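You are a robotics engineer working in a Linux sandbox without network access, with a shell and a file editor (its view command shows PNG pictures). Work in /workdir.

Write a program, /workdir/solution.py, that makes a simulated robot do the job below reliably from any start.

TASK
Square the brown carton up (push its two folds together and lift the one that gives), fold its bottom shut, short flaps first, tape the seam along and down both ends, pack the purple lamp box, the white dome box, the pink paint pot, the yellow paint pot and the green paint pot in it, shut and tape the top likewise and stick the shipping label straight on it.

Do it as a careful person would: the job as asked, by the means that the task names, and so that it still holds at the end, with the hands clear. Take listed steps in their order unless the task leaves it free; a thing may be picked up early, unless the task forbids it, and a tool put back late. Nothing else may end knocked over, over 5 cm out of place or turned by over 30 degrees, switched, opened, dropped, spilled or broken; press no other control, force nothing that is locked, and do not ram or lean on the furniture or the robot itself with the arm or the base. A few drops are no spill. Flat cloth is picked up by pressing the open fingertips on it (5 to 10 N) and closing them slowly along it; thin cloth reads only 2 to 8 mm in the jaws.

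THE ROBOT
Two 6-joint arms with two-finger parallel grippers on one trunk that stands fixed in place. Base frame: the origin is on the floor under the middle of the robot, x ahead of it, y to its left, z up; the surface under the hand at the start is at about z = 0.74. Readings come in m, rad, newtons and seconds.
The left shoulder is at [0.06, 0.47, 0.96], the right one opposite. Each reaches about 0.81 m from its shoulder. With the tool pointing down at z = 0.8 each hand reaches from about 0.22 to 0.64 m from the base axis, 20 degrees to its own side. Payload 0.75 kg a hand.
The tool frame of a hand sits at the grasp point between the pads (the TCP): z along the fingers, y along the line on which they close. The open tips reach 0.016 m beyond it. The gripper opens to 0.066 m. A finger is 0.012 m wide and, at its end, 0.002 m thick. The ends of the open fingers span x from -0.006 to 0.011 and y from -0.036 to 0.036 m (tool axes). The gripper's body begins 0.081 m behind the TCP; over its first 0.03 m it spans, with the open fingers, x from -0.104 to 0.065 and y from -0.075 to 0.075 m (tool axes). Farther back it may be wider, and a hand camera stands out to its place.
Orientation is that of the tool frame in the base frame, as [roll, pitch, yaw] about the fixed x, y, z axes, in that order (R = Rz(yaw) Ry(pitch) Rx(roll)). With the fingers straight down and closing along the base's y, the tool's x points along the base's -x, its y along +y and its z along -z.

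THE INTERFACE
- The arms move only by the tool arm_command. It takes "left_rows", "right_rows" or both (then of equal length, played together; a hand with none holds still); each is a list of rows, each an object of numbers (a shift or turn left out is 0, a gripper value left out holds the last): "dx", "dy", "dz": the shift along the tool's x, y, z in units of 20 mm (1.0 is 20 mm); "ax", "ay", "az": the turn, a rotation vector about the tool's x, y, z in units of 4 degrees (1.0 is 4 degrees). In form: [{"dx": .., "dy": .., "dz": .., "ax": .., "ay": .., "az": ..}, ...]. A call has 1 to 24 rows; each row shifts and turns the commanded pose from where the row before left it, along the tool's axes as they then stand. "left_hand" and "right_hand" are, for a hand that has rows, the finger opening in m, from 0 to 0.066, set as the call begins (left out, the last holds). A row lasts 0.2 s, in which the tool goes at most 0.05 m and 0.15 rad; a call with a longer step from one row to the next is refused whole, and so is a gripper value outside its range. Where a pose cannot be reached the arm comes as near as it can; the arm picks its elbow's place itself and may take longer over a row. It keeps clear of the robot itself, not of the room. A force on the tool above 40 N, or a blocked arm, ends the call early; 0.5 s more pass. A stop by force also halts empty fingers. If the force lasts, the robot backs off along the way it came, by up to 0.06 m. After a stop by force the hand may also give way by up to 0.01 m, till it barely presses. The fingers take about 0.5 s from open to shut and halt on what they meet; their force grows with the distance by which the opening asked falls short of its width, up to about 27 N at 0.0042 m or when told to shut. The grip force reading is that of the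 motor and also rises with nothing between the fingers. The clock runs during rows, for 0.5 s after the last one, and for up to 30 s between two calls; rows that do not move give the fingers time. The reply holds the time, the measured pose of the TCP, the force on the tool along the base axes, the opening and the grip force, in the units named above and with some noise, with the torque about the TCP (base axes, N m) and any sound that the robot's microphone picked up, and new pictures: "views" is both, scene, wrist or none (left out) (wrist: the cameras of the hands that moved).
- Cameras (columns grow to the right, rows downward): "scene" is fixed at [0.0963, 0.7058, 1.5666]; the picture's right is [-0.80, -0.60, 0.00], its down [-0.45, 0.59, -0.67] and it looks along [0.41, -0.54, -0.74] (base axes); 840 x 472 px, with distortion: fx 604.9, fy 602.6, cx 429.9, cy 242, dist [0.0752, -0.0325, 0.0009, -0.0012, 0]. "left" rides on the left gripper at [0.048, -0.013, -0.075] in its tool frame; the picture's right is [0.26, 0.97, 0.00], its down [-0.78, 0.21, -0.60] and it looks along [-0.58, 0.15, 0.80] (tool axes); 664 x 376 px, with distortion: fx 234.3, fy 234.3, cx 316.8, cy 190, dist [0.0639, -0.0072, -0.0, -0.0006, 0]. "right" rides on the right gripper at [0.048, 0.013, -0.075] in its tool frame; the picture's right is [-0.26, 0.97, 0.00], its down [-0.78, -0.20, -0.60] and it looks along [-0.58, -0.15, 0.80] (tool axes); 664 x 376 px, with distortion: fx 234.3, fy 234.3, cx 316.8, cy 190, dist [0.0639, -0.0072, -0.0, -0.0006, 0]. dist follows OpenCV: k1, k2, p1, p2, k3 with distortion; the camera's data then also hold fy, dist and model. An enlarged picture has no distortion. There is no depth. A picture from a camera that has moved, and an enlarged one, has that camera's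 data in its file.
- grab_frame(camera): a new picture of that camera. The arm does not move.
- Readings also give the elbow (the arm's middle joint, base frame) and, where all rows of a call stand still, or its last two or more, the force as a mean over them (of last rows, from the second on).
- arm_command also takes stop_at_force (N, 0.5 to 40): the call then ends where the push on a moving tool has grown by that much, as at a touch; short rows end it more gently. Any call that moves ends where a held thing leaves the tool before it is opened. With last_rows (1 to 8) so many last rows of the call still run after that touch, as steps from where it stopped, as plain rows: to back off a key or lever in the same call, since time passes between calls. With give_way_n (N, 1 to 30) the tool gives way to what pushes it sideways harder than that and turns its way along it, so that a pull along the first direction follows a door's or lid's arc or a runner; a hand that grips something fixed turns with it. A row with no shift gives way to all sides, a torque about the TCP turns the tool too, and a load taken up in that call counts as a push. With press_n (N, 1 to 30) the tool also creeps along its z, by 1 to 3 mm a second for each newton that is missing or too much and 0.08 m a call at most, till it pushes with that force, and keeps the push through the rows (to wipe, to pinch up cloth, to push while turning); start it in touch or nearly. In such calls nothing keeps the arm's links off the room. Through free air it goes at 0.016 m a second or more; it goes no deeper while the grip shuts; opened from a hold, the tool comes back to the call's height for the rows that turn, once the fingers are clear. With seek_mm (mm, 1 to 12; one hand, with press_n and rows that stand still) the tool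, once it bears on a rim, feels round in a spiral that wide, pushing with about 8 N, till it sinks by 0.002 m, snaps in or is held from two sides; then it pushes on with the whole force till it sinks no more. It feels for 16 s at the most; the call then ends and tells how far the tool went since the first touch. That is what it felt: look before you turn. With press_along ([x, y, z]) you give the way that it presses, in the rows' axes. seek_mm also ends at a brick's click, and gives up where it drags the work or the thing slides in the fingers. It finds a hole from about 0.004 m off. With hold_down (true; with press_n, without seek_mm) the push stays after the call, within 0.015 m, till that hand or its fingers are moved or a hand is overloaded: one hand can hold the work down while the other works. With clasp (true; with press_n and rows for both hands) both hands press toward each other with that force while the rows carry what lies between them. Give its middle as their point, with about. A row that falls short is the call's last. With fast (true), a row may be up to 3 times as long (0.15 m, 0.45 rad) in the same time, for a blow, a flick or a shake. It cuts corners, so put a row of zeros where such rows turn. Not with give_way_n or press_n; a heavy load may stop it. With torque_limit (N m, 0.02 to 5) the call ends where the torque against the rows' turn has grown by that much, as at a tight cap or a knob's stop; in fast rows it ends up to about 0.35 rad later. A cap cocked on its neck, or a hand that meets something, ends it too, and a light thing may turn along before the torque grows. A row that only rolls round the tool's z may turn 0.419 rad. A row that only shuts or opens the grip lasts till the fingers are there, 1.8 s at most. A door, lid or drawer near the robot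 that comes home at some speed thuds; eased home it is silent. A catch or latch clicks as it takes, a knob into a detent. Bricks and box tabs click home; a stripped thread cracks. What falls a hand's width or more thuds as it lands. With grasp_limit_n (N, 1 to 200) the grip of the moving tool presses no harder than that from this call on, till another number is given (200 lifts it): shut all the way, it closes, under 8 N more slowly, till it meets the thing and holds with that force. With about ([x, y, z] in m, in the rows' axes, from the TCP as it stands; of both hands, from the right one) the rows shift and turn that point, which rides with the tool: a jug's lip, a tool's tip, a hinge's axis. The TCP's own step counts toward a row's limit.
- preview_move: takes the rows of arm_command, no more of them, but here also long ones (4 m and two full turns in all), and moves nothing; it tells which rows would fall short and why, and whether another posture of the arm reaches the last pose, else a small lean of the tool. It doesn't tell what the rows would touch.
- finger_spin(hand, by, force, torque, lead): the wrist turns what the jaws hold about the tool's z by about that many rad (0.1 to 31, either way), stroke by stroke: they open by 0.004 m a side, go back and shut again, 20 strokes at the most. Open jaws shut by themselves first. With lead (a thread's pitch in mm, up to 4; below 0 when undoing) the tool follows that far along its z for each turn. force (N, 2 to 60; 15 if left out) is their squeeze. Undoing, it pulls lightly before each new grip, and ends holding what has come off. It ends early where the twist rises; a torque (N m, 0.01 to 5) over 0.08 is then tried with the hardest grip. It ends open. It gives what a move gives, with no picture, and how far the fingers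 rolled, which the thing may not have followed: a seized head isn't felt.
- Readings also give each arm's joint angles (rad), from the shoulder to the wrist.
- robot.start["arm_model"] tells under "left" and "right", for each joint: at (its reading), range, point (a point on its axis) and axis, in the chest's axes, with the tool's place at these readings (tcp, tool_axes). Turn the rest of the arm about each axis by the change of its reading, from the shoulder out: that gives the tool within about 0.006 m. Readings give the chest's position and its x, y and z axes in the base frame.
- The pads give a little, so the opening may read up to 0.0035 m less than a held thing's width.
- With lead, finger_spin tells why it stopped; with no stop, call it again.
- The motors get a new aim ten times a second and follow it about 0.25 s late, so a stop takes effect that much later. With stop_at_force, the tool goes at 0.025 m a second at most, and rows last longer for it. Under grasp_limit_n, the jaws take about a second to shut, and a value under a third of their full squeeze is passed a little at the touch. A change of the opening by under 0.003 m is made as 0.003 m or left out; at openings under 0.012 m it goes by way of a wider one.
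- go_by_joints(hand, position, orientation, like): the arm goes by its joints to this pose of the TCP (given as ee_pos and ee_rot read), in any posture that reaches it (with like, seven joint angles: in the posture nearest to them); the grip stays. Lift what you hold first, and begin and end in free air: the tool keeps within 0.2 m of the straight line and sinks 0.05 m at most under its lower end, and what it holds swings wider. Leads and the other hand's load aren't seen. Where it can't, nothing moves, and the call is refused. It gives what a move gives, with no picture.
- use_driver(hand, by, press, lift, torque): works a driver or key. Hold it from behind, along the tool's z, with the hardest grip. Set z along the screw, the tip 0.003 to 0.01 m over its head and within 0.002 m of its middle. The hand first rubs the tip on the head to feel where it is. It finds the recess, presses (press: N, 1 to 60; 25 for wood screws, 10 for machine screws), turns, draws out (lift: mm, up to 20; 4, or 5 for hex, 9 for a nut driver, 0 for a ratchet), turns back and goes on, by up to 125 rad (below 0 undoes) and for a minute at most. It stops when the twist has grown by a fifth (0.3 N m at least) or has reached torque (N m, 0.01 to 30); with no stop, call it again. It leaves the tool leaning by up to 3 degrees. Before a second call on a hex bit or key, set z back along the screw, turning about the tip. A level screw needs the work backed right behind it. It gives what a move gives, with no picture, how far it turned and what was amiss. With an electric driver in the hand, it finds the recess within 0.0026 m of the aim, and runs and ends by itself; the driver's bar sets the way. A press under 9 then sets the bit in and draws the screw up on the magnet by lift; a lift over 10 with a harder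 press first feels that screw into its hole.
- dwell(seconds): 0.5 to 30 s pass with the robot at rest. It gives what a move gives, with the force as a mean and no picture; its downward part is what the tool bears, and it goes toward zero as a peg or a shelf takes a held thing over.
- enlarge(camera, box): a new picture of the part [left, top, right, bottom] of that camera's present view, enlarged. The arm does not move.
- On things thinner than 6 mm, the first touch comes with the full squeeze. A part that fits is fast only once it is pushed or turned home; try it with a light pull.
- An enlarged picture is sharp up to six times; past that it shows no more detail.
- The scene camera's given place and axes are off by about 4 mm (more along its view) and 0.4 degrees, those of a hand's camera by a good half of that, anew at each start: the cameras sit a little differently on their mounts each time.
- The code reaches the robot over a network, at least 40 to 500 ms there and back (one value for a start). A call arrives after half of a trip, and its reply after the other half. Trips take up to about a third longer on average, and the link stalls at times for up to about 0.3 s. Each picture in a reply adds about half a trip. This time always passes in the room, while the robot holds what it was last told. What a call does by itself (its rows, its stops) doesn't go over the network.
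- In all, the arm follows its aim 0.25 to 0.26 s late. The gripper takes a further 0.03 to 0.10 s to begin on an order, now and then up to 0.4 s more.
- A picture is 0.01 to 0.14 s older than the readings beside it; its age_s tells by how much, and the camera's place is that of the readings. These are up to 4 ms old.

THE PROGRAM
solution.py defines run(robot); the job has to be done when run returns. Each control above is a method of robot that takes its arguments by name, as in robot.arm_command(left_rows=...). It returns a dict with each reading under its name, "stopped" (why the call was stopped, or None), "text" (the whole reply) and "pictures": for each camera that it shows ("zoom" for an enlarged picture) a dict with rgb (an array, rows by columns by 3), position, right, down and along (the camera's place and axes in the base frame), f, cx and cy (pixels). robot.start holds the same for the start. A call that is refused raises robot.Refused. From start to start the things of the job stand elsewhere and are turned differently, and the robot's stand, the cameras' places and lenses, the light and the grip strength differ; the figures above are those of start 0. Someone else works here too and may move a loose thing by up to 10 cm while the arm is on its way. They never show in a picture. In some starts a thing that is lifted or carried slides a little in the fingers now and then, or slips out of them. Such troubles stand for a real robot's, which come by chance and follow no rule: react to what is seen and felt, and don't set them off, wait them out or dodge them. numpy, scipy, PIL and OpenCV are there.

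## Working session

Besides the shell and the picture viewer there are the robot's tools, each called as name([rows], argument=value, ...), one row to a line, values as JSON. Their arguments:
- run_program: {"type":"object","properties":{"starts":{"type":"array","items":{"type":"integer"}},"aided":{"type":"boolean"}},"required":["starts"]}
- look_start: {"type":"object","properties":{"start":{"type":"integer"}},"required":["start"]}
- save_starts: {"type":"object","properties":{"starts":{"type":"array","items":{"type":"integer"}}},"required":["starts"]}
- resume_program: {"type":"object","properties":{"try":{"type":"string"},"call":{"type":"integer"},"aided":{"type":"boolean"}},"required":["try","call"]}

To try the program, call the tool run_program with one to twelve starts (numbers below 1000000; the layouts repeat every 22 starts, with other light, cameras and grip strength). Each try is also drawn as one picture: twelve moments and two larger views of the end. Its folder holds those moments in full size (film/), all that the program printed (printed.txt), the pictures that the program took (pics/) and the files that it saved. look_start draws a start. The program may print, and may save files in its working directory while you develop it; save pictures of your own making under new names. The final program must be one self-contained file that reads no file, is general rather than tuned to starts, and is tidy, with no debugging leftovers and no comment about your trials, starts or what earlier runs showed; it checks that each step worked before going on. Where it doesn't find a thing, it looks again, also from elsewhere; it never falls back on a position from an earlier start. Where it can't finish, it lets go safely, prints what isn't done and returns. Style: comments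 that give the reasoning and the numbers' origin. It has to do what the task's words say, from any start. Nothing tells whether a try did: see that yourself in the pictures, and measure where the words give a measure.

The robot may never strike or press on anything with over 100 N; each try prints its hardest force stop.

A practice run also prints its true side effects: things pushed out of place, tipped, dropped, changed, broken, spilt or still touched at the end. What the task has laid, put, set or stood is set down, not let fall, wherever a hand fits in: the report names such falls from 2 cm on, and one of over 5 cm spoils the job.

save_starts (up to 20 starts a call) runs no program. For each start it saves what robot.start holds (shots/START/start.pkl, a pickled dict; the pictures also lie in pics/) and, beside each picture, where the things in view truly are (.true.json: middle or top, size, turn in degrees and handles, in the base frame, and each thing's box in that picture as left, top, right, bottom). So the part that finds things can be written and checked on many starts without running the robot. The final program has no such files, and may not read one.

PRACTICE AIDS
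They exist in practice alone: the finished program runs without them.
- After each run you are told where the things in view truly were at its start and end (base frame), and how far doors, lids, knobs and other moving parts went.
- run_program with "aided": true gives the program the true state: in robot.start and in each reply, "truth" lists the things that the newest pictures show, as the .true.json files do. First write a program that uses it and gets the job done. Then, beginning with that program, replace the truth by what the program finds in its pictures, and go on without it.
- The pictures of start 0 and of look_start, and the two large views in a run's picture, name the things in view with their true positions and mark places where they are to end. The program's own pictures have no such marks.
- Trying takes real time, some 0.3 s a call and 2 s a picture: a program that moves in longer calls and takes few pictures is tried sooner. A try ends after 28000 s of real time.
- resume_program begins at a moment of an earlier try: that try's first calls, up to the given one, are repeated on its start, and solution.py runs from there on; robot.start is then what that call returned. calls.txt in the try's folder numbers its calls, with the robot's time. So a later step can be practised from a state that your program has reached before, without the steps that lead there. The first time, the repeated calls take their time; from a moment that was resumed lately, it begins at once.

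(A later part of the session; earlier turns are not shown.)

```bash
cd /workdir && cat src/c_carton.py src/d_calib.py src/e_plan.py
```

```text
# ------------------------------------------------------- the carton's shape
# Measured on enlarged pictures of the flat carton. Its frame sits in the middle of the inner face
# of the "front" wall, the long one that lies on the table at first: x runs along that wall to the
# left, y across the tube to the "back" wall, z from the bottom flaps to the top flaps.

LONG, WIDE, BOARD = 0.24, 0.17, 0.004
HALF_LONG_WALL, HALF_SHORT_WALL, FLAP, SLOT = 0.051, 0.047, 0.085, 0.003
DECK, STANDING = HALF_LONG_WALL + BOARD / 2, HALF_LONG_WALL + FLAP     # from the middle to a shut end, an open end
FLAT = 2.0                        # degrees that the flat carton stands open
WALLS = ("front", "left", "back", "right")
LYING = np.c_[Y, Z, X]            # the frame's axes as the carton lies at first, turned straight


class Slab:
    """A box: its frame and half sizes."""

    def __init__(self, pose, half, name=""):
        self.pose, self.half, self.name = pose, np.array(half, float), name

    def corners(self):
        return self.pose(np.array([[i, j, k] for i in (-1, 1) for j in (-1, 1) for k in (-1, 1)]) * self.half)

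    def crossed(self, eye, points, grow=0.0):
        """Whether the sight lines from the eye to the points pass through the box."""
        o = (eye - self.pose.p) @ self.pose.R
        d = (points - eye) @ self.pose.R
        d = np.where(np.abs(d) < 1e-9, 1e-9, d)
        a, b = (-self.half - grow - o) / d, (self.half + grow - o) / d
        enter, leave = np.minimum(a, b).max(1), np.maximum(a, b).min(1)
        return (enter < leave) & (enter < 1) & (leave > 0)

    def distance(self, points):
        return np.linalg.norm(np.maximum(np.abs((points - self.pose.p) @ self.pose.R) - self.half, 0), axis=1)


class Carton:
    """The carton's place, how far it stands open, and how far each flap is folded in (degrees)."""

    def __init__(self, pose, opened=FLAT, flaps=None):
        self.pose, self.opened = pose, opened
        self.flaps = {(wall, end): 0.0 for wall in WALLS for end in (-1, 1)}
        self.flaps.update(flaps or {})

    def wall(self, name):
        """A wall's frame (x along it, y inward, z up the tube), half length and half height."""
        a = np.radians(self.opened)
        side = vec(-np.cos(a), np.sin(a), 0)
        start, along, length = {
            "front": (-X * LONG / 2, X, LONG), "left": (X * LONG / 2, side, WIDE),
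            "back": (X * LONG / 2 + side * WIDE, -X, LONG), "right": (-X * LONG / 2 + side * WIDE, -side, WIDE)}[name]
        inward = np.cross(Z, along)
        frame = Pose(start + along * length / 2 - inward * BOARD / 2, np.c_[along, inward, Z])
        return self.pose * frame, length / 2, HALF_LONG_WALL if length == LONG else HALF_SHORT_WALL

    def flap(self, name, end):
        """A flap's frame on its crease (z out along the flap, y inward) and half its length."""
        frame, half, height = self.wall(name)
        tilt = turn(X, -self.flaps[name, end])
        return frame * Pose(Z * end * height, tilt if end > 0 else turn(Y, 180) @ tilt), half - SLOT

    def folded(self, flaps):
        return Carton(self.pose, self.opened, {**self.flaps, **flaps})

    @property
    def middle(self):
        """The carton's axes at the middle of the tube."""
        return self.pose * Pose(turn(Z, -self.opened) @ -X * WIDE / 2)

    @property
    def end_up(self):
        return 1 if self.pose.R[2, 2] > 0 else -1

    @property
    def deck(self):
        """The middle of the upper end's outside once it is shut: x along the seam, z up."""
        return self.middle * Pose(R=turn(X, 90 - 90 * self.end_up)) * Pose(Z * DECK)

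    def slabs(self):
        found = []
        for name in WALLS:
            frame, half, height = self.wall(name)
            found.append(Slab(frame, (half, BOARD / 2, height), (name, 0)))
            for end in (-1, 1):
                frame, half = self.flap(name, end)
                found.append(Slab(frame * Pose(Z * FLAP / 2), (half, BOARD / 2, FLAP / 2), (name, end)))
        return found


def flat_carton(x, y, yaw):
    """The flat carton with the middle of its outline at x, y."""
    R = rot_z(yaw) @ LYING
    return Carton(Pose(vec(x, y, TABLE + BOARD) + R[:, 0] * WIDE / 2, R))


def upright_carton(x, y, yaw, end_up, flaps=None):
    """The squared carton on its open top flaps (end_up -1), or on its shut bottom (end_up 1)."""
    middle = Pose((x, y, TABLE + (DECK if end_up > 0 else STANDING)), rot_z(yaw) @ turn(X, 90 - 90 * end_up))
    shut = {(wall, -1): 90.0 for wall in WALLS} if end_up > 0 else {}
    return Carton(middle * Pose(-Y * WIDE / 2), 90.0, {**shut, **(flaps or {})})


# ------------------------------------------------------------------ colours

def brownness(rgb):
    """Near 1 on card in any light, near 0 or below on the grey table and the black robot."""
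    c = np.asarray(rgb, np.float32)
    r, g, b = c[..., 0], c[..., 1], c[..., 2]
    # Card reads about (170, 130, 85): half its red is missing in blue, and green lies midway.
    tint = (r - b) / (r + 20)
    return tint / 0.42


def card_mask(rgb):
    c = np.asarray(rgb, np.float32)
    r, g, b = c[..., 0], c[..., 1], c[..., 2]
    share = (g - b) / np.maximum(r - b, 1)
    return (brownness(rgb) > 0.5) & (share > 0.3) & (share < 0.8) & (r > 45)


# --------------------------------------------------------- self-calibration
# The joints read up to 7 degrees off, which puts a fingertip 25 mm from where it is believed. The
# errors are constant through a run, so they can be found from a few pictures of a known shape:
# the flat carton's outline.

def flat_outline():
    """Points round the flat carton's upper face, and the outward direction at each, in its frame."""
    points, outward = [], []
    slabs = {slab.name: slab for slab in Carton(Pose()).slabs()}
    for (wall, end), slab in slabs.items():
        if wall not in ("back", "left"):
            continue
        hx, hy, hz = slab.half
        fold = 1 if wall == "back" else -1            # which end of this wall is a fold of the outline
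        edges = [((fold * hx, -hy, 0.004 - hz), (fold * hx, -hy, hz - 0.004), fold * X)] if end == 0 else [
            ((fold * end * hx, -hy, 0.004 - hz), (fold * end * hx, -hy, hz - 0.004), fold * end * X),
            ((0.004 - hx, -hy, hz), (hx - 0.004, -hy, hz), Z)]
        for a, b, out in edges:
            count = int(np.linalg.norm(np.subtract(a, b)) / 0.006)
            points += list(slab.pose(np.linspace(a, b, count)))
            outward += [slab.pose.R @ out] * count
    return np.array(points), np.array(outward)


def find_flat_carton(view):
    """Slide a rectangle of the flat carton's size over a plan of the card-coloured pixels."""
    cell, x_range, y_range = 0.005, (0.1, 0.8), (-0.5, 0.5)
    plan, _ = view.plan(card_mask(view.rgb).astype(np.float32), TABLE + 0.012, x_range, y_range, cell)
    offsets = np.arange(-54, 55) * cell
    u, v = np.meshgrid(offsets, offsets, indexing="ij")
    best = (-1, 0, 0, 0)
    for yaw in np.radians(np.arange(-60, 61, 3)):
        along, across = np.abs(v * np.cos(yaw) - u * np.sin(yaw)), np.abs(u * np.cos(yaw) + v * np.sin(yaw))
        inner = (along < 0.205) & (across < 0.135)
        rim = (along < 0.225) & (across < 0.155) & ~inner
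        score = cv2.filter2D(plan, -1, ((inner - 1.5 * rim) / inner.sum()).astype(np.float32), borderType=cv2.BORDER_CONSTANT)
        i, j = np.unravel_index(score.argmax(), score.shape)
        best = max(best, (score[i, j], x_range[0] + i * cell, y_range[0] + j * cell, yaw))
    return np.array(best[1:]) if best[0] > 0.55 else None


def edge_normals(view, points, outward, along):
    uv = view.project(points)
    t = view.project(points + along * 1e-3) - uv
    n = np.c_[t[:, 1], -t[:, 0]] / np.maximum(np.linalg.norm(t, axis=1), 1e-9)[:, None]
    return uv, n * np.sign(((view.project(points + outward * 1e-3) - uv) * n).sum(1))[:, None]


def match_outline(view, points, outward, reach):
    """Look across the outline, up to `reach` pixels, for where the lit card ends."""
    if not hasattr(view, "red"):
        view.red = gaussian_filter(view.rgb[..., 0].astype(np.float32), 0.6)
        view.brown = gaussian_filter(brownness(view.rgb), 0.7)
    uv, n = edge_normals(view, points, outward, np.cross(outward, Z))
    s = np.arange(-reach - 4, reach + 4.01, 0.25 if reach < 10 else 0.5)
    k = int(round(1 / (s[1] - s[0])))
    line = uv[:, None] + s[None, :, None] * n[:, None]
    red, brown = view.sample(view.red, line), view.sample(view.brown, line)
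    middle = slice(4 * k, -4 * k)
    drop = np.nan_to_num((red[:, 3 * k:-5 * k] - red[:, 5 * k:-3 * k]) / (red[:, 2 * k:-6 * k] + 10))
    beyond_red, beyond = red[:, 8 * k:], brown[:, 8 * k:]
    # Card inside and no card outside; and not black outside either, which would be a finger.
    drop[~((brown[:, 2 * k:-6 * k] > 0.6) & (beyond < 0.45) & (beyond_red > 0.24 * red[:, 2 * k:-6 * k]))] = 0
    best = drop.argmax(1)
    good = (drop.max(1) > 0.12) & ~hidden_by_fingers(view, uv)
    return good, uv + s[middle][best][:, None] * n, n


def hidden_by_fingers(view, uv):
    return np.zeros(len(uv), bool)


def calibration_postures(rig, hand, middle):
    """Postures that show the carton to the hand's camera, with the wrist bent and rolled differently."""
    side = -SENSE[hand]
    found = []
    for x, y, z, roll in ((0.30, 0.20, 1.08, 0), (0.50, 0.22, 1.02, 40), (0.48, 0.30, 0.93, -10),
                          (0.40, 0.14, 1.00, -50), (0.30, 0.16, 0.94, 20), (0.30, 0.32, 1.00, 70)):
        p = vec(x, side * y + 0.5 * middle[1], z)
        sight = unit(middle - p)
        # The fingers leave the picture clear about 20 degrees off their own direction.
        R = turn(sight, side * roll) @ axes_zx(sight, SHOULDER[hand] * [1, 1, 0] - p * [1, 1, 0] - Z * 0.2) @ turn(Y, 20)
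        q = (postures(hand, Pose(p, R)) or [None])[0]
        if q is not None and rig.arms[hand].slack(q) > 0.1 and q[4] > 0.15:
            found.append(q)
    return found


def fit_errors(rig, views, place):
    """Fit joint offsets, camera mounts and the carton's place to the outline in all the views."""
    points, outward = flat_outline()
    # How far each unknown is expected to be off: from the job's description, joints from experience.
    spread = np.r_[np.tile(np.r_[np.radians([2, 0.7, 0.7, 4, 2, 4]), [0.002] * 3, [0.004] * 3], 2),
                   [0.004, 0.004, 0.007], [0.007] * 3, [0.05, 0.05, 0.3]]

    def unpack(x):
        x = x * spread
        for i, hand in enumerate(HANDS):
            part = x[12 * i:12 * i + 12]
            rig.arms[hand].offset, rig.arms[hand].mount = part[:6], Pose(part[6:9], from_rotvec(part[9:]))
        rig.scene_fix = Pose(x[24:27], from_rotvec(x[27:30]))
        for view in views:
            arm = rig.arms.get(view.hand)
            view.pose = (forward(view.hand, view.read + arm.offset) * view.in_tool * arm.mount if arm
                         else view.given * rig.scene_fix)
        return flat_carton(*(place + x[30:]))

    x = np.zeros(len(spread))
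    for reach in (45, 30, 18, 10, 5, 3, 3):
        carton = unpack(x)
        matches = [match_outline(view, carton.pose(points), outward @ carton.pose.R.T, reach if view.hand else min(reach, 14) + 2)
                   for view in views]

        def misses(x):
            world = unpack(x).pose(points)
            # Neighbouring points err alike, so each counts as if it were 3 pixels uncertain.
            return np.concatenate([((view.project(world[good]) - found[good]) * n[good]).sum(1) / 3
                                   for view, (good, found, n) in zip(views, matches)])

        scale = max(reach / 15, 0.25)
        for _ in range(2):
            weight = 1 / np.sqrt(1 + (misses(x) / scale) ** 2) / max(1, reach / 8)
            x = least_squares(lambda x: np.r_[misses(x) * weight, x], x, method="lm", max_nfev=120).x
    carton = unpack(x)
    world = carton.pose(points)
    shares = [np.sum(np.abs(((view.project(world) - found) * n).sum(1)[good]) < 1.2) / len(points)
              for view, (good, found, n) in zip(views, matches)]
    return carton, shares, np.median(np.abs(misses(x))) * 3


# --------------------------------------------------------------- clearance
# The robot keeps clear of nothing in the room, so every motion is first tried on a model in which
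# the arms and the things are sets of boxes.

def block(x, y, z, pose=Pose(), name=""):
    """A box from its ranges, in mm, along the axes of a frame."""
    ranges = np.array([x, y, z]) / 1000
    return Slab(pose * Pose(ranges.mean(1)), (ranges[:, 1] - ranges[:, 0]) / 2, name)


# Measured on pictures of the arms. The links are numbered as links() returns them.
BODY = [(0, block((-35, 35), (-50, 50), (0, 300))), (0, block((-25, 90), (-50, 50), (265, 335))),
        (1, block((-28, 28), (-50, 50), (-30, 60))), (1, block((-22, 22), (-24, 24), (60, 200))),
        (2, block((-30, 30), (-42, 42), (-110, 25))),
        (3, block((-42, 42), (-42, 42), (-232, -145))), (3, block((-38, 27), (-38, 38), (-145, -100))),
        (3, block((-19, 21), (-77, 77), (-105, -72))),           # the fingers' rail
        (3, block((-112, -60), (-27, 27), (-142, -93))), (3, block((-62, -35), (-18, 18), (-150, -110))),
        (3, block((20, 63), (-26, 26), (-95, -68)))]             # the two cameras and their stalk
# A finger in slices from its tip back: the range along the tool's x, the thickness, the range along z.
FINGER = [((-2, 11), 3, (11, 16)), ((-4, 12), 6, (3, 11)), ((-8, 15), 10, (-7, 3)), ((-12, 18), 14, (-18, -7)),
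          ((-16, 21), 19, (-30, -18)), ((-21, 25), 25, (-45, -30)), ((-27, 29), 33, (-72, -45))]
ROOM = [block((190, 1200), (-900, 900), (600, 740), name="table"),
        block((-300, 195), (-700, 700), (600, 832), name="platform")]


class Shape:
    """Boxes through the moments of a motion: centres and axes by moment and box, and half sizes."""

    def __init__(self, p, R, half):
        self.p, self.R, self.half = p, R, half

    @staticmethod
    def of(*moments):
        return Shape(np.array([[s.pose.p for s in slabs] for slabs in moments]),
                     np.array([[s.pose.R for s in slabs] for slabs in moments]),
                     np.array([s.half for s in moments[0]]))

    @staticmethod
    def arm(hand, q, opening, load=(), tips=0):
        """An arm with what it carries, less the first `tips` slices of its fingers."""
        parts = BODY + [(3, slab) for slab in load]
        for x, thick, z in FINGER[tips:]:
            parts += [(3, block(x, sorted((k * opening * 500, k * (opening * 500 + thick))), z)) for k in (-1, 1)]
        origins, axes = links(hand, np.atleast_2d(q))
        link, local = [i for i, _ in parts], Shape.of([slab for _, slab in parts])
        axes = axes[:, link]
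        return Shape(origins[:, link] + (axes @ local.p[0, :, :, None])[..., 0], axes @ local.R, local.half)

    def only(self, boxes):
        return Shape(self.p[:, boxes], self.R[:, boxes], self.half[boxes])

    def gaps(self, other, most=0.05):
        """For each moment the least gap to another shape: below zero where they overlap."""
        count = max(len(self.p), len(other.p))
        pa, Ra, pb, Rb = (np.broadcast_to(v, (count,) + v.shape[1:]) for v in (self.p, self.R, other.p, other.R))
        # Only pairs whose one box comes near the ball round the other are worked out in full.
        local = pa[:, None] @ Rb - (pb[:, :, None] @ Rb)
        outside = np.maximum(np.abs(local) - other.half[:, None], 0)
        k, j, i = np.nonzero((outside * outside).sum(-1) < (most + np.linalg.norm(self.half, axis=1)) ** 2)
        a, b = self.half[i], other.half[j]
        M = np.swapaxes(Ra[k, i], 1, 2) @ Rb[k, j]
        t = ((pb[k, j] - pa[k, i])[:, None] @ Ra[k, i])[:, 0]
        A, u, v = np.abs(M), [1, 2, 0], [2, 0, 1]
        # Two boxes are apart by the widest gap along a face's normal or across two edges.
        faces = np.maximum(np.abs(t) - a - (A @ b[..., None])[..., 0],
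                           np.abs(t[:, None] @ M)[:, 0] - b - (a[:, None] @ A)[:, 0])
        edges = (np.abs(t[:, v, None] * M[:, u] - t[:, u, None] * M[:, v])
                 - a[:, u, None] * A[:, v] - a[:, v, None] * A[:, u]
                 - b[:, None, u] * A[:, :, v] - b[:, None, v] * A[:, :, u] - 1e-5) / np.sqrt(np.maximum(1 - M * M, 1e-9))
        least = np.full(count, most)
        np.minimum.at(least, k, np.maximum(faces.max(1), edges.max((1, 2))))
        return least


def self_gaps(shape):
    """Gaps between a hand (past its wrist) and its own upper arm."""
    return shape.only(slice(7, None)).gaps(shape.only(slice(0, 3)))


def between(a, b, step=0.04):
    """Joint angles from a to b, close enough that no part of the arm moves more than about 2 cm."""
    count = int(np.abs((b - a) * [1, 1, 0.8, 0.45, 0.45, 0.3]).max() / step) + 2
    return np.linspace(a, b, count)


def strain(arm, q):
    """A cost for postures near the joints' stops, near full stretch or with the wrist straight."""
    read = q - arm.offset
    room = np.min([(read - JOINT_MIN).min(-1), (JOINT_MAX - read).min(-1),
                   0.5 * (read[..., 2] - 0.25), np.abs(read[..., 4]) + 0.05], axis=0)
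    return np.where(room > 0.1, 3 * np.maximum(1 - room / 0.45, 0) ** 2, np.inf)


def crowding(gap, least=0.004, ample=0.022):
    """A cost for coming close to things."""
    return np.where(gap > least, 8 * np.maximum(1 - (gap - least) / (ample - least), 0) ** 2, np.inf)


def best_track(arm, poses, cost, price=0.0, near=None):
    """Of several runs of poses (by candidate and step) the best: its index, joint track and cost.

    cost(q, step) prices postures; a run costs its own price and that of its dearest step."""
    q = inverse(arm.hand, poses.p, poses.R)
    count, q = q.shape[1], q.reshape(-1, *q.shape[2:])
    worst = strain(arm, q).max(1)
    worst[np.abs(np.diff(q, axis=1)).max((1, 2), initial=0) > 0.9] = np.inf
    crowded = np.zeros(len(q))
    for step in range(q.shape[1]):
        alive = np.nonzero(np.isfinite(worst + crowded))[0]
        if len(alive) == 0:
            break
        crowded[alive] = np.maximum(crowded[alive], cost(q[alive, step], step))
    total = worst + crowded + np.resize(price, len(q))
    if near is not None:
        total += 0.1 * np.nan_to_num(np.linalg.norm(q[:, 0] - near, axis=1))
    best = np.argmin(total)
    if not np.isfinite(total[best]):
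        raise Trouble(f"the {arm.hand} hand finds no room")
    return best % count, q[best], total[best]


def best_chain(arm, stages, keep=2500):
    """The cheapest smooth track that takes one of the poses of each stage, and its dearest step.

    A stage is an array of poses, their prices and a function that prices postures."""
    layers = []
    for poses, price, cost in stages:
        q = inverse(arm.hand, poses.p, poses.R).reshape(-1, 6)
        own = strain(arm, q) + np.resize(price, len(q))
        alive = np.isfinite(own)
        q, own = q[alive], own[alive] + (cost(q[alive]) if alive.any() else 0)
        kept = np.argsort(own)[:min(keep, np.isfinite(own).sum())]
        if len(kept) == 0:
            raise Trouble(f"the {arm.hand} hand finds no room")
        q, own, total, source = q[kept], own[kept], own[kept], None
        if layers:
            leap = cdist(q, layers[-1][0], "sqeuclidean")
            ways = layers[-1][2] + np.where((leap < 0.8) & (np.outer(q[:, 4], layers[-1][0][:, 4]) > 0), 6 * leap, np.inf)
            total, source = own + ways.min(1), ways.argmin(1)
        layers.append((q, own, total, source))
    best, track, dearest = np.argmin(layers[-1][2]), [], 0
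    if not np.isfinite(layers[-1][2][best]):
        raise Trouble(f"the {arm.hand} hand finds no smooth way")
    for q, own, _, source in layers[::-1]:
        track.insert(0, q[best])
        dearest, best = max(dearest, own[best]), None if source is None else source[best]
    return np.array(track), dearest


def route(arm, goal, gaps, seed=0):
    """Joint angles to go by on a clear way to the goal; gaps(q) tells the clearance of postures."""
    start, random = arm.q, np.random.default_rng(seed)
    ends = gaps(np.array([start, goal]))

    def shortfall(way):
        """How far the way comes within 25 mm of things; near its ends it may be as close as they are."""
        q = np.concatenate([between(a, b) for a, b in zip([start] + way, way)])
        far = [np.abs(q - end).max(1) for end in (start, goal)]
        wanted = np.min([np.full(len(q), 0.025)] + [gap - 0.002 + 0.06 * d for gap, d in zip(ends, far)], axis=0)
        return np.max(wanted - gaps(q))

    best = (shortfall([goal]), [goal])
    for spread in (0.25, 0.4, 0.6, 0.8, 1.0):
        if best[0] <= 0 or (best[0] < 0.008 and spread > 0.5):
            break
        ways = []
        for shares in [[0.5], [0.15, 0.85]] * 40:
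            # Ways round things mostly lead over them, with the upper arm leaning back.
            shift = (random.normal(size=6) * [0.6, 0.5, 0.6, 0.8, 0.8, 0.5] - [0, 0.5, 0.3, 0, 0, 0]) * spread
            vias = [start + (goal - start) * t + shift + random.normal(size=6) * 0.25 * spread for t in shares]
            if min(map(arm.slack, vias)) > 0.1:
                ways.append(vias + [goal])
        ways = [way for way in ways if gaps(np.array(way[:-1])).min() > 0.03]
        ways.sort(key=lambda way: np.linalg.norm(np.diff([start] + way, axis=0), axis=1).sum())
        for way in ways[:25]:
            best = min(best, (shortfall(way), way), key=lambda tried: tried[0])
            if best[0] <= 0:
                break
    if best[0] > 0.015:
        raise Trouble(f"no clear way was found for the {arm.hand} arm")
    return best[1]
```

```bash
cd /workdir && sed -n 1,270p src/g_job.py
```

```text
# ------------------------------------------------------------ the work cell

STATIONS = {-1: (0.39, -0.03, np.radians(132)), 1: (0.39, 0.0, np.radians(140))}

GUN = [block((-153, -22), (-29, -6), (-22, 18)), block((-17, 91), (-28, 46), (-29, 29)),
       block((0, 74), (-45, 63), (-29, 29)), block((-40, 95), (-47, 20), (-29, -25)),
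       block((80, 122), (-56, 20), (-29, 27)), block((116, 152), (-66, -27), (-29, 27))]
ROLLER, ROLLER_RADIUS = vec(0.140, -0.054, 0), 0.012
SIZES = {"lamp": (105, 36, 32), "dome": (52, 52, 40), "pink": (46, 46, 40), "yellow": (46, 46, 40),
         "green": (46, 46, 40), "feeder": (120, 118, 75), "label": (76, 114, 2)}
PARTS = {name: [Slab(Pose(), np.array(size) / 2000)] for name, size in SIZES.items()}
PARTS["gun"] = GUN
PARTS.update({pot: [Slab(Pose(R=turn(Z, a)), (0.023, 0.0095, 0.02)) for a in (0, 45, 90, 135)] for pot in ("pink", "yellow", "green")})
SLOTS = {"dome": (-0.02, -0.053, 0, (-10, 0, 10)), "pink": (0.023, -0.004, 0, (0,)), "yellow": (-0.023, 0.025, 0, (0,)),
         "green": (0.023, 0.054, 0, (0,)), "lamp": (0, 0, 0.04, (80, 90, 100))}
SYMMETRY = {"lamp": 180, "dome": 90, "pink": 10, "yellow": 10, "green": 10}


def placed(pose, slabs):
    return [Slab(pose * slab.pose, slab.half, slab.name) for slab in slabs]


def leanings(most=60, step=10, spin=15):
    """Tool axes that lean up to `most` degrees any way from straight down, at any roll."""
    a, b, roll = grid(np.arange(-most, most + 1, step), np.arange(-most, most + 1, step), np.arange(0, 360, spin))
    near = np.hypot(a, b) <= most
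    return from_rotvec(np.radians(np.c_[a, b, 0 * a][near])) @ turn(Z, roll[near]) @ DOWN


def tip_at(point, R):
    return Pose(point - R @ TIP, R)


def touching(point, push, R, opening=0.0):
    """The tool's pose when the foremost corner of its fingertips just touches a face."""
    corner = 0.0055 * np.abs(R[..., 0] @ push) + (opening / 2 + 0.002) * np.abs(R[..., 1] @ push)
    return tip_at(point - corner[..., None] * push, R)


GUN_GRIP = tip_at(vec(-0.034, -0.017, -0.019), turn(Y, -12) @ DOWN @ turn(Z, 180))


class Cell(Rig):
    """The robot with what it knows of the things round it."""

    def __init__(self, robot):
        super().__init__(robot)
        self.blank()

    def blank(self):
        self.things = {}
        self.carton = None
        self.room = list(ROOM)
        self.gun_held = GUN_GRIP.inv()
        self.heard = ""

    def obstacles(self, hand, without=(), other_arm=True):
        slabs = self.room + [slab for name, pose in self.things.items() if name not in without
                             for slab in placed(pose, PARTS[name])]
        if self.carton and "carton" not in without:
            slabs = slabs + [slab for slab in self.carton.slabs() if slab.name not in without]
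        if other_arm:
            other = self.left if hand == "right" else self.right
            slabs = slabs + self.sweep(other.hand, other.q, max(other.width, 0.02), other.load)
        return slabs

    @staticmethod
    def sweep(hand, q, opening, load=()):
        """The boxes that an arm fills at these postures."""
        shape = Shape.arm(hand, q, opening, load)
        return [Slab(Pose(p, R), half) for ps, Rs in zip(shape.p, shape.R) for p, R, half in zip(ps, Rs, shape.half)]

    def gaps(self, hand, slabs, opening, load=None, tips=0):
        """A function that tells how near an arm comes to these boxes, or to itself, at postures."""
        fixed, load = Shape.of(slabs), self.arms[hand].load if load is None else load

        def least(q):
            shape = Shape.arm(hand, q, opening, load, tips)
            return np.minimum(shape.gaps(fixed, 0.04), self_gaps(shape))
        return least

    def go(self, hand, q, opening=None, speed=0.2, spin=38, without=()):
        """Take an arm to a posture by a clear way."""
        arm = self.arms[hand]
        widest = max(self.opening(hand), opening or 0)
        way = route(arm, q, self.gaps(hand, self.obstacles(hand, without), widest))
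        self.travel(hand, way, speed=speed, spin=spin, widths={hand: opening})

    def park(self, hand, opening=None):
        side = -SENSE[hand]
        self.go(hand, postures(hand, Pose((0.36, side * 0.42, 1.06), DOWN))[0], opening)

    def settle(self, hand):
        """Take out what the joints still lack of their aim."""
        arm = self.arms[hand]
        for _ in range(3):
            if self.at(hand).gap(arm.aim)[0] < 0.0015:
                break
            arm.trim = np.clip(arm.trim + 0.9 * (arm.q - self.joints(hand)), -0.03, 0.03)
            self.play({hand: [arm.q] * 2})

    def bears(self, hand):
        """The torque from outside on each joint, told by how far it is held off its aim."""
        return (self.joints(hand) - self.arms[hand].q) / GIVE


class Job(Cell):

    @staticmethod
    def turning_way(carton, goal, haste, count=13):
        """Poses of the carton's middle as it is turned over its long axis and swung to the goal."""
        a, b = carton.middle, goal.middle
        swing = np.degrees(np.arctan2(np.cross(a.R[:, 0], b.R[:, 0])[2], a.R[:, 0] @ b.R[:, 0]))
        pitch = np.degrees(rotvec(a.R.T @ turn(Z, -swing) @ b.R)[0])
        corners = a.inv()(np.concatenate([slab.corners() for slab in carton.slabs()]))
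        # An open tube shears shut if its long axis dips by a few degrees; the other way it stays square.
        raised = 8 if carton.flaps["front", -1] < 45 else 0
        way = []
        for t in np.linspace(0, 1, count):
            R = turn(Z, swing * t ** haste) @ a.R @ turn(X, pitch * t)
            R = turn(np.cross(R[:, 0], Z), raised * np.sin(np.pi * t)) @ R
            p = a.p + (b.p - a.p) * t
            way.append(Pose((p[0], p[1], TABLE + 0.02 - (corners @ R[2]).min()), R))
        return [a] + way + [b]

    def plan_turn(self, hand, carton, flap, grips, price, goal, opening, pushed=()):
        """The cost and a hand's track, by the best of these grips on a flap, to turn the carton to the goal."""
        back, held = Pose(-Z * 0.055), carton.middle.inv() * carton.flap(*flap)[0] * grips
        room = self.obstacles(hand, ["carton"], other_arm=False)
        on_way = self.gaps(hand, room, opening)
        before, after = (self.gaps(hand, room + [s for s in c.slabs() if s.name not in (flap, *pushed)], opening)
                         for c in (carton, goal))
        found = [(np.inf, None)]
        for haste in (1, 0.5, 2):
            way = self.turning_way(carton, goal, haste)
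            sweep = Shape.of(*[placed(pose * carton.middle.inv(), carton.slabs()) for pose in way])
            gap = sweep.gaps(Shape.of(room[1:])).min()
            steps = [way[0] * held * back] + [pose * held for pose in way] + [goal.middle * held * back]
            gaps = [before] * 2 + [on_way] * (len(steps) - 4) + [after] * 2
            try:
                i, track, cost = best_track(self.arms[hand], stack(steps), lambda q, k: crowding(gaps[k](q)), price + crowding(gap))
                found.append((cost, track))
                log("  turn", hand, flap, round(cost, 2), haste, grips[i].p, grips[i].R[:, 2])
            except Trouble:
                pass
        return min(found, key=lambda f: f[0])

    def turn_carton(self, hand, track, goal):
        """Carry the pinched carton along a track and set it down."""
        arm, poses = self.arms[hand], [forward(hand, q) for q in track]
        self.note("pinched")
        arm.weight = (1.5, poses[1].inv()(self.carton.middle.p))
        self.move(**{hand: poses[2:-2]}, speed=0.1, spin=25)
        self.note("turned")
        arm.weight = (0.0, TIP)
        self.move(**{hand: poses[-2].shifted(-0.001 * Z)}, speed=0.04)
        self.note("down")
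        self.carton = goal

    def plan_stand(self, carton, end):
        """The best way to pinch the lying carton's upper flap and stand it at the station, that end up."""
        wall = max(("front", "back"), key=lambda name: carton.wall(name)[0].p[2])
        goal = upright_carton(*STATIONS[end], end)
        along, slant, roll = grid([-0.03, -0.015, 0, 0.015, 0.03], np.arange(-60, 61, 10), [0, 180])
        grips = tip_at(np.outer(along, X) + Z * (FLAP - 0.028), turn(Y, slant) @ DOWN @ turn(Z, roll))
        price = 20 * np.abs(along) + (slant / 60) ** 2
        return min([(*self.plan_turn(hand, carton, (wall, end), grips, price, goal, 0.04), hand, goal) for hand in HANDS],
                   key=lambda f: f[0])

    def stand_up(self, end):
        cost, track, hand, goal = self.plan_stand(self.carton, end)
        self.go(hand, track[0], 0.04)
        self.move(**{hand: forward(hand, track[1])}, speed=0.08)
        self.grip(hand, 0.0)
        self.turn_carton(hand, track, goal)
        self.grip(hand, 0.04)
        self.move(**{hand: forward(hand, track[-1])}, speed=0.1)

    def flap_track(self, hand, wall, opposite, angles, radius):
        """Joint angles with which the shut fingers push a flap through these angles."""
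        end, sense, stages = self.carton.end_up, np.sign(angles[-1] - angles[0]), []
        inward = self.carton.wall(wall)[0].R[:, 1]
        other_half = Slab(Pose(self.carton.deck.p + inward * 0.2 + Z * 0.1, axes_zy(Z, inward)), (0.15, 0.2, 0.25))
        room, to_other = self.obstacles(hand, ["carton"], other_arm=False), self.gaps(hand, [other_half], 0)
        entry = [(angles[0], 0.03, 0.015)] if sense > 0 else [(angles[0], 0.018, 0.05), (angles[0], 0.018, 0)]
        for angle, off, up in entry + [(angle, 0, 0) for angle in angles]:
            carton = self.carton.folded({(wall, end): angle, (opposite, end): angle})
            frame, _ = carton.flap(wall, end)
            # Where the tips cannot get at the flap's face, the fingers' flank may push its edge.
            flank = angle < -10 if sense > 0 else angle > -40
            push, R = sense * frame.R[:, 1], carton.deck.R @ leanings()
            R = R[R[..., 2] @ push > (-0.3 if flank else 0.35)]
            own = [slab for slab in carton.slabs() if slab.name in ((wall, end), (wall, 0))]
            to_own = self.gaps(hand, own, 0, tips=2)
            to_rest = self.gaps(hand, room + [slab for slab in carton.slabs() if slab.name not in ((wall, end), (wall, 0))], 0)
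            least = (0.004 if up else -0.002) if off else -0.016 if flank else -0.0025
            stages.append((touching(frame((0, -sense * (BOARD / 2 + off), radius + up)), push, R), 0.5 * (1 - R[..., 2] @ push),
                           lambda q, a=to_own, b=to_rest, least=least:
                           crowding(a(q), least, max(least, -0.003) + 0.006) / 4 + crowding(b(q), 0.003)
                           + crowding(to_other(q), 0.008, 0.016)))
        track, cost = best_chain(self.arms[hand], stages)
        log("flap", hand, wall, round(cost, 2), [np.round(self.carton.deck.R.T @ forward(hand, q).R[:, 2], 1).tolist() for q in track])
        return track

    def push_flaps(self, walls, angles, radius, rest, seconds):
        """Fold two facing flaps together, so that their pushes cancel, and let their creases set."""
        tracks = {"left": self.flap_track("left", *walls, angles, radius),
                  "right": self.flap_track("right", *walls[::-1], angles, radius)}
        for hand in HANDS:
            self.go(hand, tracks[hand][0], 0.0)
        poses = {hand: [forward(hand, q) for q in track] for hand, track in tracks.items()}
        self.move(poses["left"][1:], poses["right"][1:], speed=0.06, spin=25)
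        self.note("pushed")
        self.call("dwell", seconds=seconds)
        # The hands go back the same way until the flaps have left them, and then up.
        sense = np.sign(angles[-1] - angles[0])
        back = [i - len(angles) for i, angle in enumerate(angles) if sense * (angle - rest) > -30][::-1][1:]
        self.move(*([poses[hand][i] for i in back] + [poses[hand][back[-1]].shifted(Z * 0.04)] for hand in HANDS), speed=0.06, spin=25)
        self.carton = self.carton.folded({(wall, self.carton.end_up): rest for wall in walls})

    def facing(self, walls):
        """Two facing walls, that on the left hand's side first."""
        return sorted(walls, key=lambda name: -self.carton.wall(name)[0].p[1])

    def splay(self):
        self.push_flaps(self.facing(("front", "back")), (0, -20, -40, -60, -78), 0.062, -46, 15)

    def fold_flaps(self):
        self.push_flaps(self.facing(("left", "right")), (-5, 20, 45, 70, 90, 110, 125, 140, 152), 0.05, 90, 15)
        self.note("short")
        self.see_carton()
        for hand in HANDS:
            self.park(hand)
        splayed = min(self.carton.flaps[wall, self.carton.end_up] for wall in ("front", "back"))
        self.push_flaps(self.facing(("front", "back")), (*np.arange(splayed - 5, -14, 15), -5, 20, 45, 70, 97), 0.06, 53, 15)
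        self.note("long")
        self.see_carton()

    def press_on(self, hand, face, places, opening, force, clear_of, height, carton):
        """Press a hand on the best of these places of a level face; if open, it straddles the face's x axis."""
        arm = self.arms[hand]
        lean, roll = grid(np.arange(-50, 51, 10), [0, 180])
        R = face.R @ (turn(Y, lean) @ DOWN @ turn(Z, roll) if opening else leanings(40, 10, 30))
        place, which = grid(np.arange(len(places)), np.arange(len(R)))
        poses = touching(face(np.array(places)[place]), -Z, R[which], opening)
        to_carton = self.gaps(hand, carton.slabs(), opening, tips=3)
        to_rest = self.gaps(hand, self.obstacles(hand, ["carton"], other_arm=False) + clear_of, opening)
        i, (above, on), cost = best_track(arm, stack([poses.shifted(Z * height), poses]),
                                          lambda q, k: crowding(to_rest(q)) + crowding(to_carton(q), 0, 0.004),
                                          4 * (1 + poses.R[:, 2, 2]) + 0.2 * place)
        log("hold", cost, places[place[i]], face.R.T @ poses.R[i][:, 2], on)
        self.go(hand, above, opening)
        self.move(**{hand: forward(hand, on)}, speed=0.05)
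        self.move(**{hand: arm.pressing(on, -Z * force)}, speed=0.03, hold=1)
        self.carton = carton

    def hold_down(self, hand, places, opening, force, clear_of, height):
        """Hold the upper flaps shut."""
        shut = self.carton.folded({(wall, self.carton.end_up): 90 for wall in WALLS})
        self.press_on(hand, self.carton.deck, places, opening, force, clear_of, height, shut)

    def let_go(self, hand):
        """Lift a hand straight off what it presses on."""
        self.move(**{hand: self.at(hand).shifted(Z * 0.03)}, speed=0.05)

    def gun_on_deck(self, x, z, pitch):
        """The gun's pose with its roller's axis at x, z of the deck and its nose `pitch` degrees up."""
        R = turn(Y, pitch) @ np.c_[-X, Z, Y]
```

```bash
cd /workdir && sed -n 270,490p src/g_job.py
```

```text
        R = turn(Y, pitch) @ np.c_[-X, Z, Y]
        return self.carton.deck * Pose(np.stack(np.broadcast_arrays(x, 0 * x, z), -1) - R @ ROLLER, R)

    def gun_track(self, stops, q):
        """Joint angles that lead the roller from stop to stop, and the push at each."""
        stops, track = np.array(stops, float), []
        fine = np.concatenate([stops[:1]] + [
            np.linspace(a, b, int(np.max(np.abs(b - a)[:3] / (0.012, 0.012, 5))) + 2)[1:] for a, b in zip(stops, stops[1:])])
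        for x, z, pitch in fine[:, :3]:
            q = self.right.solve(self.gun_on_deck(x, z, pitch) * self.gun_held.inv(), q)
            track.append(q)
        return np.array(track), fine[:, 3:] @ self.carton.deck.R.T[[0, 2]]

    def gun_sweep(self, stops, q):
        return self.sweep("right", self.gun_track(stops, q)[0][::-3], 0.022, placed(self.gun_held, GUN))

    def roll(self, stops, speed=0.03):
        """Lead the roller on through stops. Tells where it then is on the deck, and whether tape ran off."""
        track, pushes = self.gun_track([self.stop] + stops, self.right.q)
        self.heard, self.stop = "", stops[-1]
        self.move(right=[self.right.pressing(q, push, self.gun_held(ROLLER)) for q, push in zip(track, pushes)][1:],
                  speed=speed, spin=15, hold=1)
        roll(self, np.round(self.stop, 3))
        return (self.carton.deck.inv() * self.at("right") * self.gun_held)(ROLLER), "rip" in self.heard

    def take_gun(self):
        arm, gun = self.right, self.things["gun"]
        held = GUN_GRIP
        skew = np.arange(-18, 19, 3)
        grips = gun * (Pose(vec(-0.034, -0.017, 0), turn(Z, skew)) * Pose(vec(0.034, 0.017, 0)) * held)
        gaps = self.gaps("right", self.obstacles("right", ["gun"])[1:], 0.05)
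        i, (above, on, _), cost = best_track(arm, stack([grips * Pose(-Z * 0.08), grips, grips.shifted(Z * 0.06)]),
                                             lambda q, k: crowding(gaps(q)), (skew / 12) ** 2, near=arm.q - [0, 0, 0, 0, 0, 2])
        log("gun", skew[i], cost, on)
        self.go("right", above, 0.05)
        self.move(right=grips[i], speed=0.08)
        self.grip("right", 0.0)
        self.things.pop("gun")
        self.gun_home, self.gun_held, self.gun_posture = grips[i] * held.inv(), held.inv(), on
        arm.load, arm.weight = placed(self.gun_held, GUN), (4.3, self.gun_held((0.015, -0.003, -0.002)))
        self.move(right=grips[i].shifted(Z * 0.06), speed=0.05)

    def put_gun_back(self):
        arm, grip = self.right, self.gun_home * self.gun_held.inv()
        on = arm.solve(grip, self.gun_posture)
        self.go("right", arm.solve(grip.shifted(Z * 0.07), on), speed=0.12, spin=25)
        self.move(right=grip.shifted(Z * 0.012), speed=0.06)
        self.settle("right")
        arm.load, arm.weight = [], (0.0, TIP)
        self.move(right=grip, speed=0.03)
        self.grip("right", 0.05)
        self.move(right=grip * Pose(-Z * 0.07), speed=0.08)
        self.things["gun"] = self.gun_home

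    def plan_lay(self):
        """The best way to pinch a long flap of the upturned carton by its side edge and lay the carton on its side."""
        carton, found = self.carton, []
        depth, radius, slant, roll = grid([0.018, 0.024], [0.04, 0.048, 0.056], np.arange(15, 36, 4), [0, 180])
        for hand in HANDS:
            beside = max(("left", "right"), key=lambda name: -SENSE[hand] * carton.wall(name)[0].p[1])
            for wall in ("front", "back"):
                flap, half = carton.folded({(wall, 1): 0}).flap(wall, 1)
                side = np.sign(flap.inv()(carton.wall(beside)[0].p)[0])
                grips = tip_at(np.c_[side * (half - depth), 0 * depth, radius], turn(Y, -side * (90 - slant)) @ turn(Z, roll))
                lying = axes_zy(flap.R[:, 1] * [-1, -1, 0], -Z) @ flap.R.T @ carton.pose.R
                for x, swing in zip(*grid([0.42, 0.47], [-40, -20, 0, 20, 40])):
                    middle = Pose((x, -0.01, TABLE + WIDE / 2 + BOARD), turn(Z, swing) @ lying)
                    goal = Carton(middle * carton.middle.inv() * carton.pose, carton.opened, carton.flaps)
                    cost, track = self.plan_turn(hand, carton, (wall, 1), grips, 3 - 40 * depth - 30 * radius, goal, 0.026, [(beside, 1)])
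                    if track is not None:
                        found.append((cost + self.plan_stand(goal, 1)[0], track, hand, goal))
                        log("lay", hand, wall, x, swing, round(cost, 2), round(found[-1][0], 2))
        return min(found, key=lambda f: f[0])

    def lay_down(self):
        cost, track, hand, goal = self.plan_lay()
        other = HANDS[hand == "left"]
        self.go(hand, track[0], 0.026)
        self.hold_down(other, [(x, 0, 0) for x in (0, -0.03, 0.03)], 0.0, 20, self.sweep(hand, track[:2], 0.026), 0.04)
        self.move(**{hand: forward(hand, track[1])}, speed=0.04)
        self.note("in")
        snap(self, forward(hand, track[1]).p, (0.06, 0.06, 0.06))
        self.grip(hand, 0.0)
        self.let_go(other)
        self.park(other)
        self.turn_carton(hand, track, goal)
        # The short flap wedges the inner finger, which would drag the carton along as it draws out.
        wall = max((goal.wall(name)[0] for name in ("front", "back")), key=lambda frame: frame.p[2])
        face = wall * Pose(-Y * BOARD / 2, turn(X, 90))
        self.press_on(other, face, [(x, 0, 0) for x in (0, -0.04, 0.04)], 0.0, 12, self.sweep(hand, track[-2:], 0.026), 0.04, goal)
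        self.grip(hand, 0.012)
        self.move(**{hand: forward(hand, track[-1])}, speed=0.06)
        self.let_go(other)

    def plan_carry(self, name, goals, price, aside):
        """The best hand and grip to move a thing to one of these poses: cost, hand, grip and both tracks."""
        width, height = np.array(SIZES[name][1:]) / 1000
        spins = Pose(R=turn(Z, np.arange(0, 360, SYMMETRY[name])))
        which, spin = grid(np.arange(len(goals.p)), np.arange(len(spins.p)))
        picks, places, found = self.things[name] * spins, goals[which] * spins[spin], []
        for hand in HANDS:
            arm, others = self.arms[hand], self.obstacles(hand, [name], other_arm=False)
            empty = self.gaps(hand, others, OPEN, tips=1)
            fingers, body = (self.gaps(hand, others, width + 0.008, tips=tips) for tips in (0, len(FINGER)))
            for lean in range(-40, 41, 10):
                grip = tip_at(Z * (height / 2 - 0.015), turn(Y, lean) @ DOWN)
                take, put = picks * grip, places * grip
                try:
                    _, pick, one = best_track(arm, stack([take.shifted(Z * 0.06), take]), lambda q, k: crowding(empty(q), 0.002, 0.015))
                    _, place, two = best_track(arm, stack([put.shifted(aside + Z * up) for up in (0.13, 0.06, 0)] + [put]),
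                                               lambda q, k: crowding(fingers(q), -0.005, 0.004) / 3 + crowding(body(q), 0.003, 0.018),
                                               np.resize(price, len(goals.p))[which])
                    found.append((one + two + (lean / 30) ** 2, hand, grip, pick, place))
                    log("  carry", name, hand, lean, round(one, 2), round(two, 2))
                except Trouble:
                    pass
        if not found:
            raise Trouble(f"neither hand can move the {name}")
        return min(found, key=lambda f: f[0])

    def carry(self, name, goals, price=0.0, aside=np.zeros(3)):
        cost, hand, grip, pick, place = self.plan_carry(name, goals, price, aside)
        arm, width = self.arms[hand], SIZES[name][1] / 1000
        self.go(hand, pick[0], OPEN)
        self.move(**{hand: forward(hand, pick[1])}, speed=0.08)
        self.settle(hand)
        self.grip(hand, 0.0)
        self.note("gripped " + name)
        self.things.pop(name)
        arm.load, arm.weight = placed(grip.inv(), PARTS[name]), (0.6, TIP)
        self.move(**{hand: forward(hand, pick[0])}, speed=0.1)
        self.go(hand, place[0])
        goal = forward(hand, place[-1])
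        self.move(**{hand: goal.shifted(aside + Z * 0.05)}, speed=0.1)
        self.settle(hand)
        self.move(**{hand: [goal.shifted(aside + Z * 0.007), goal.shifted(Z * 0.005), goal]}, speed=0.04)
        self.note("placed")
        arm.load, arm.weight = [], (0.0, TIP)
        self.grip(hand, self.opening(hand) + 0.009)
        self.move(**{hand: [goal.shifted(Z * 0.05), forward(hand, place[0])]}, speed=0.1)
        self.things[name] = goal * grip.inv()
        return hand

    def pack(self, name):
        x, y, z, yaws = SLOTS[name]
        deck, yaws = self.carton.deck, np.array(yaws)
        goals = deck * Pose((x, y, z + 2 * BOARD - 2 * DECK + SIZES[name][2] / 2000), turn(Z, yaws))
        return self.carry(name, goals, ((yaws - yaws.mean()) / 10) ** 2, deck.R @ vec(np.sign(x) * 0.01, -0.08 * y * (abs(y) > 0.04) + 0.004 * (0 < abs(y) < 0.04), 0))

    def tape(self):
        """Lay one strip from down the far end, along the seam, to down the near end, and cut it."""
        start, middle = (-0.158, -0.026, -157, 0, 0), (-0.03, 0.012, -90, 0, 0)
        first = [start, (-0.136, -0.007, -157, 0, 0), (-0.124, 0.02, -130, 0, 0), (-0.105, 0.012, -105, 0, 0), middle]
        second = [middle, (0.03, 0.012, -78, 0, 0), (0.11, 0.012, -60, 0, 0), (0.13, 0.005, -45, 0, 0),
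                  (0.136, -0.01, -27, 0, 0), (0.136, -0.044, -27, 0, 0), (0.15, -0.044, -60, 0, 0)]
        q = min(postures("right", self.gun_on_deck(np.array(start[0]), *start[1:3]) * GUN_GRIP), key=lambda q: abs(q[3]))
        self.park("right")
        self.hold_down("left", [(x, 0, 0) for x in (0.05, 0.065, 0.08, 0.095)], OPEN, 18, self.gun_sweep(first, q), 0.075)
        self.note("hold")
        self.take_gun()
        self.go("right", self.gun_track([start], q)[0][0], speed=0.12, spin=25)
        self.settle("right")
        self.stop = start
        self.save("pre")
        for k, force in enumerate((5, 7, 9, 11)):
            roller, ran = self.roll([(-0.136, -0.026 + 0.003 * k + dz, -157, force, 0) for dz in (0, 0.004)])
            if ran:
                break
        x = np.clip(roller[0], -0.142, -0.13)
        self.roll([(x, -0.007, -157, force, 0), (x, 0.008, -145, 5, 0)])
        self.roll([(x + 0.012, 0.021, -128, 0, 0), (x + 0.028, 0.019, -108, 0, 0)])
        z = np.clip(self.roll([(x + 0.034, 0.012, -98, 0, -7)])[0][2], 0.006, 0.018)
        self.roll([(-0.06, z, -90, 0, -7), (-0.03, z, -90, 0, -7)], 0.04)
        self.let_go("left")
        self.hold_down("left", [(x, y, 0) for x in (0.02, 0.05, 0.08) for y in (-0.052, -0.064)], 0.0, 16,
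                       self.gun_sweep(second, self.right.q), 0.03)
        self.note("hold2")
        self.save("hop")
        self.roll([(0.03, z, -78, 0, -7), (0.07, z, -72, 0, -7), (0.112, z, -64, 0, -7)], 0.04)
        self.roll([(0.125, z, -52, 0, 0), (0.143, 0.006, -38, 0, 0), (0.144, -0.010, -28, 0, 0)])
        x = np.clip(self.roll([(0.136, -0.010, -27, -6, 0)])[0][0], 0.13, 0.142)
        self.roll([(x, -0.044, -27, -6, 0)])
        for pitch in (36, 44, 52, 58, 64):
            a = np.radians(pitch)
            self.roll([(x + max(0, 0.025 * np.sin(a) - 0.011 * np.cos(a) - 0.012), -0.044, -pitch, -3.5, 0)])
            if "snap" in self.heard:
                break
        self.roll([(x + 0.035, -0.035, -pitch, 0, 0)])
        self.move(right=self.right.aim.shifted(Z * 0.07), speed=0.08)
        self.let_go("left")
        self.park("left")
        self.put_gun_back()
        self.park("right")

    def plan_label(self):
        """The left hand's grip on the label's free end, and its tracks to take the label and to lay it."""
        label, deck, found = self.things["label"], self.carton.deck, []
        on_feeder = self.gaps("left", self.obstacles("left", ["label"], other_arm=False), 0.03, tips=2)
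        on_carton = self.gaps("left", self.obstacles("left", ["label"], other_arm=False), 0.002, tips=3)
        for tilt, skew, roll in zip(*grid([25, 32, 40], [-30, -15, 0, 15, 30], [0, 180])):
            R = turn(Z, skew) @ turn(X, -tilt) @ axes_zy(Y, Z) @ turn(Z, roll)
            grip = tip_at(vec(0, -0.057 + 0.017, 0), R)
            take = (label * grip)[None]
            x, y = grid([0.0, 0.02], [-0.043, 0.043])
            lay = deck * Pose(np.c_[x, y, 0 * x + 0.004], turn(Z, 90)) * grip
            try:
                _, pick, one = best_track(self.left, stack([take.shifted(-0.04 * label.R[:, 1]), take, take.shifted(Z * 0.06)]),
                                          lambda q, k: crowding(on_feeder(q), 0.001, 0.01))
                i, put, two = best_track(self.left, stack([lay.shifted(Z * 0.1), lay]), lambda q, k: crowding(on_carton(q), 0.0, 0.004), near=pick[0])
                found.append((one + two + (skew / 20) ** 2 + (tilt - 25) / 10, grip, pick, put, lay[i]))
                log("  label", tilt, skew, roll, round(one, 2), round(two, 2), x[i], y[i])
            except Trouble:
                pass
        return min(found, key=lambda f: f[0])[1:]
```

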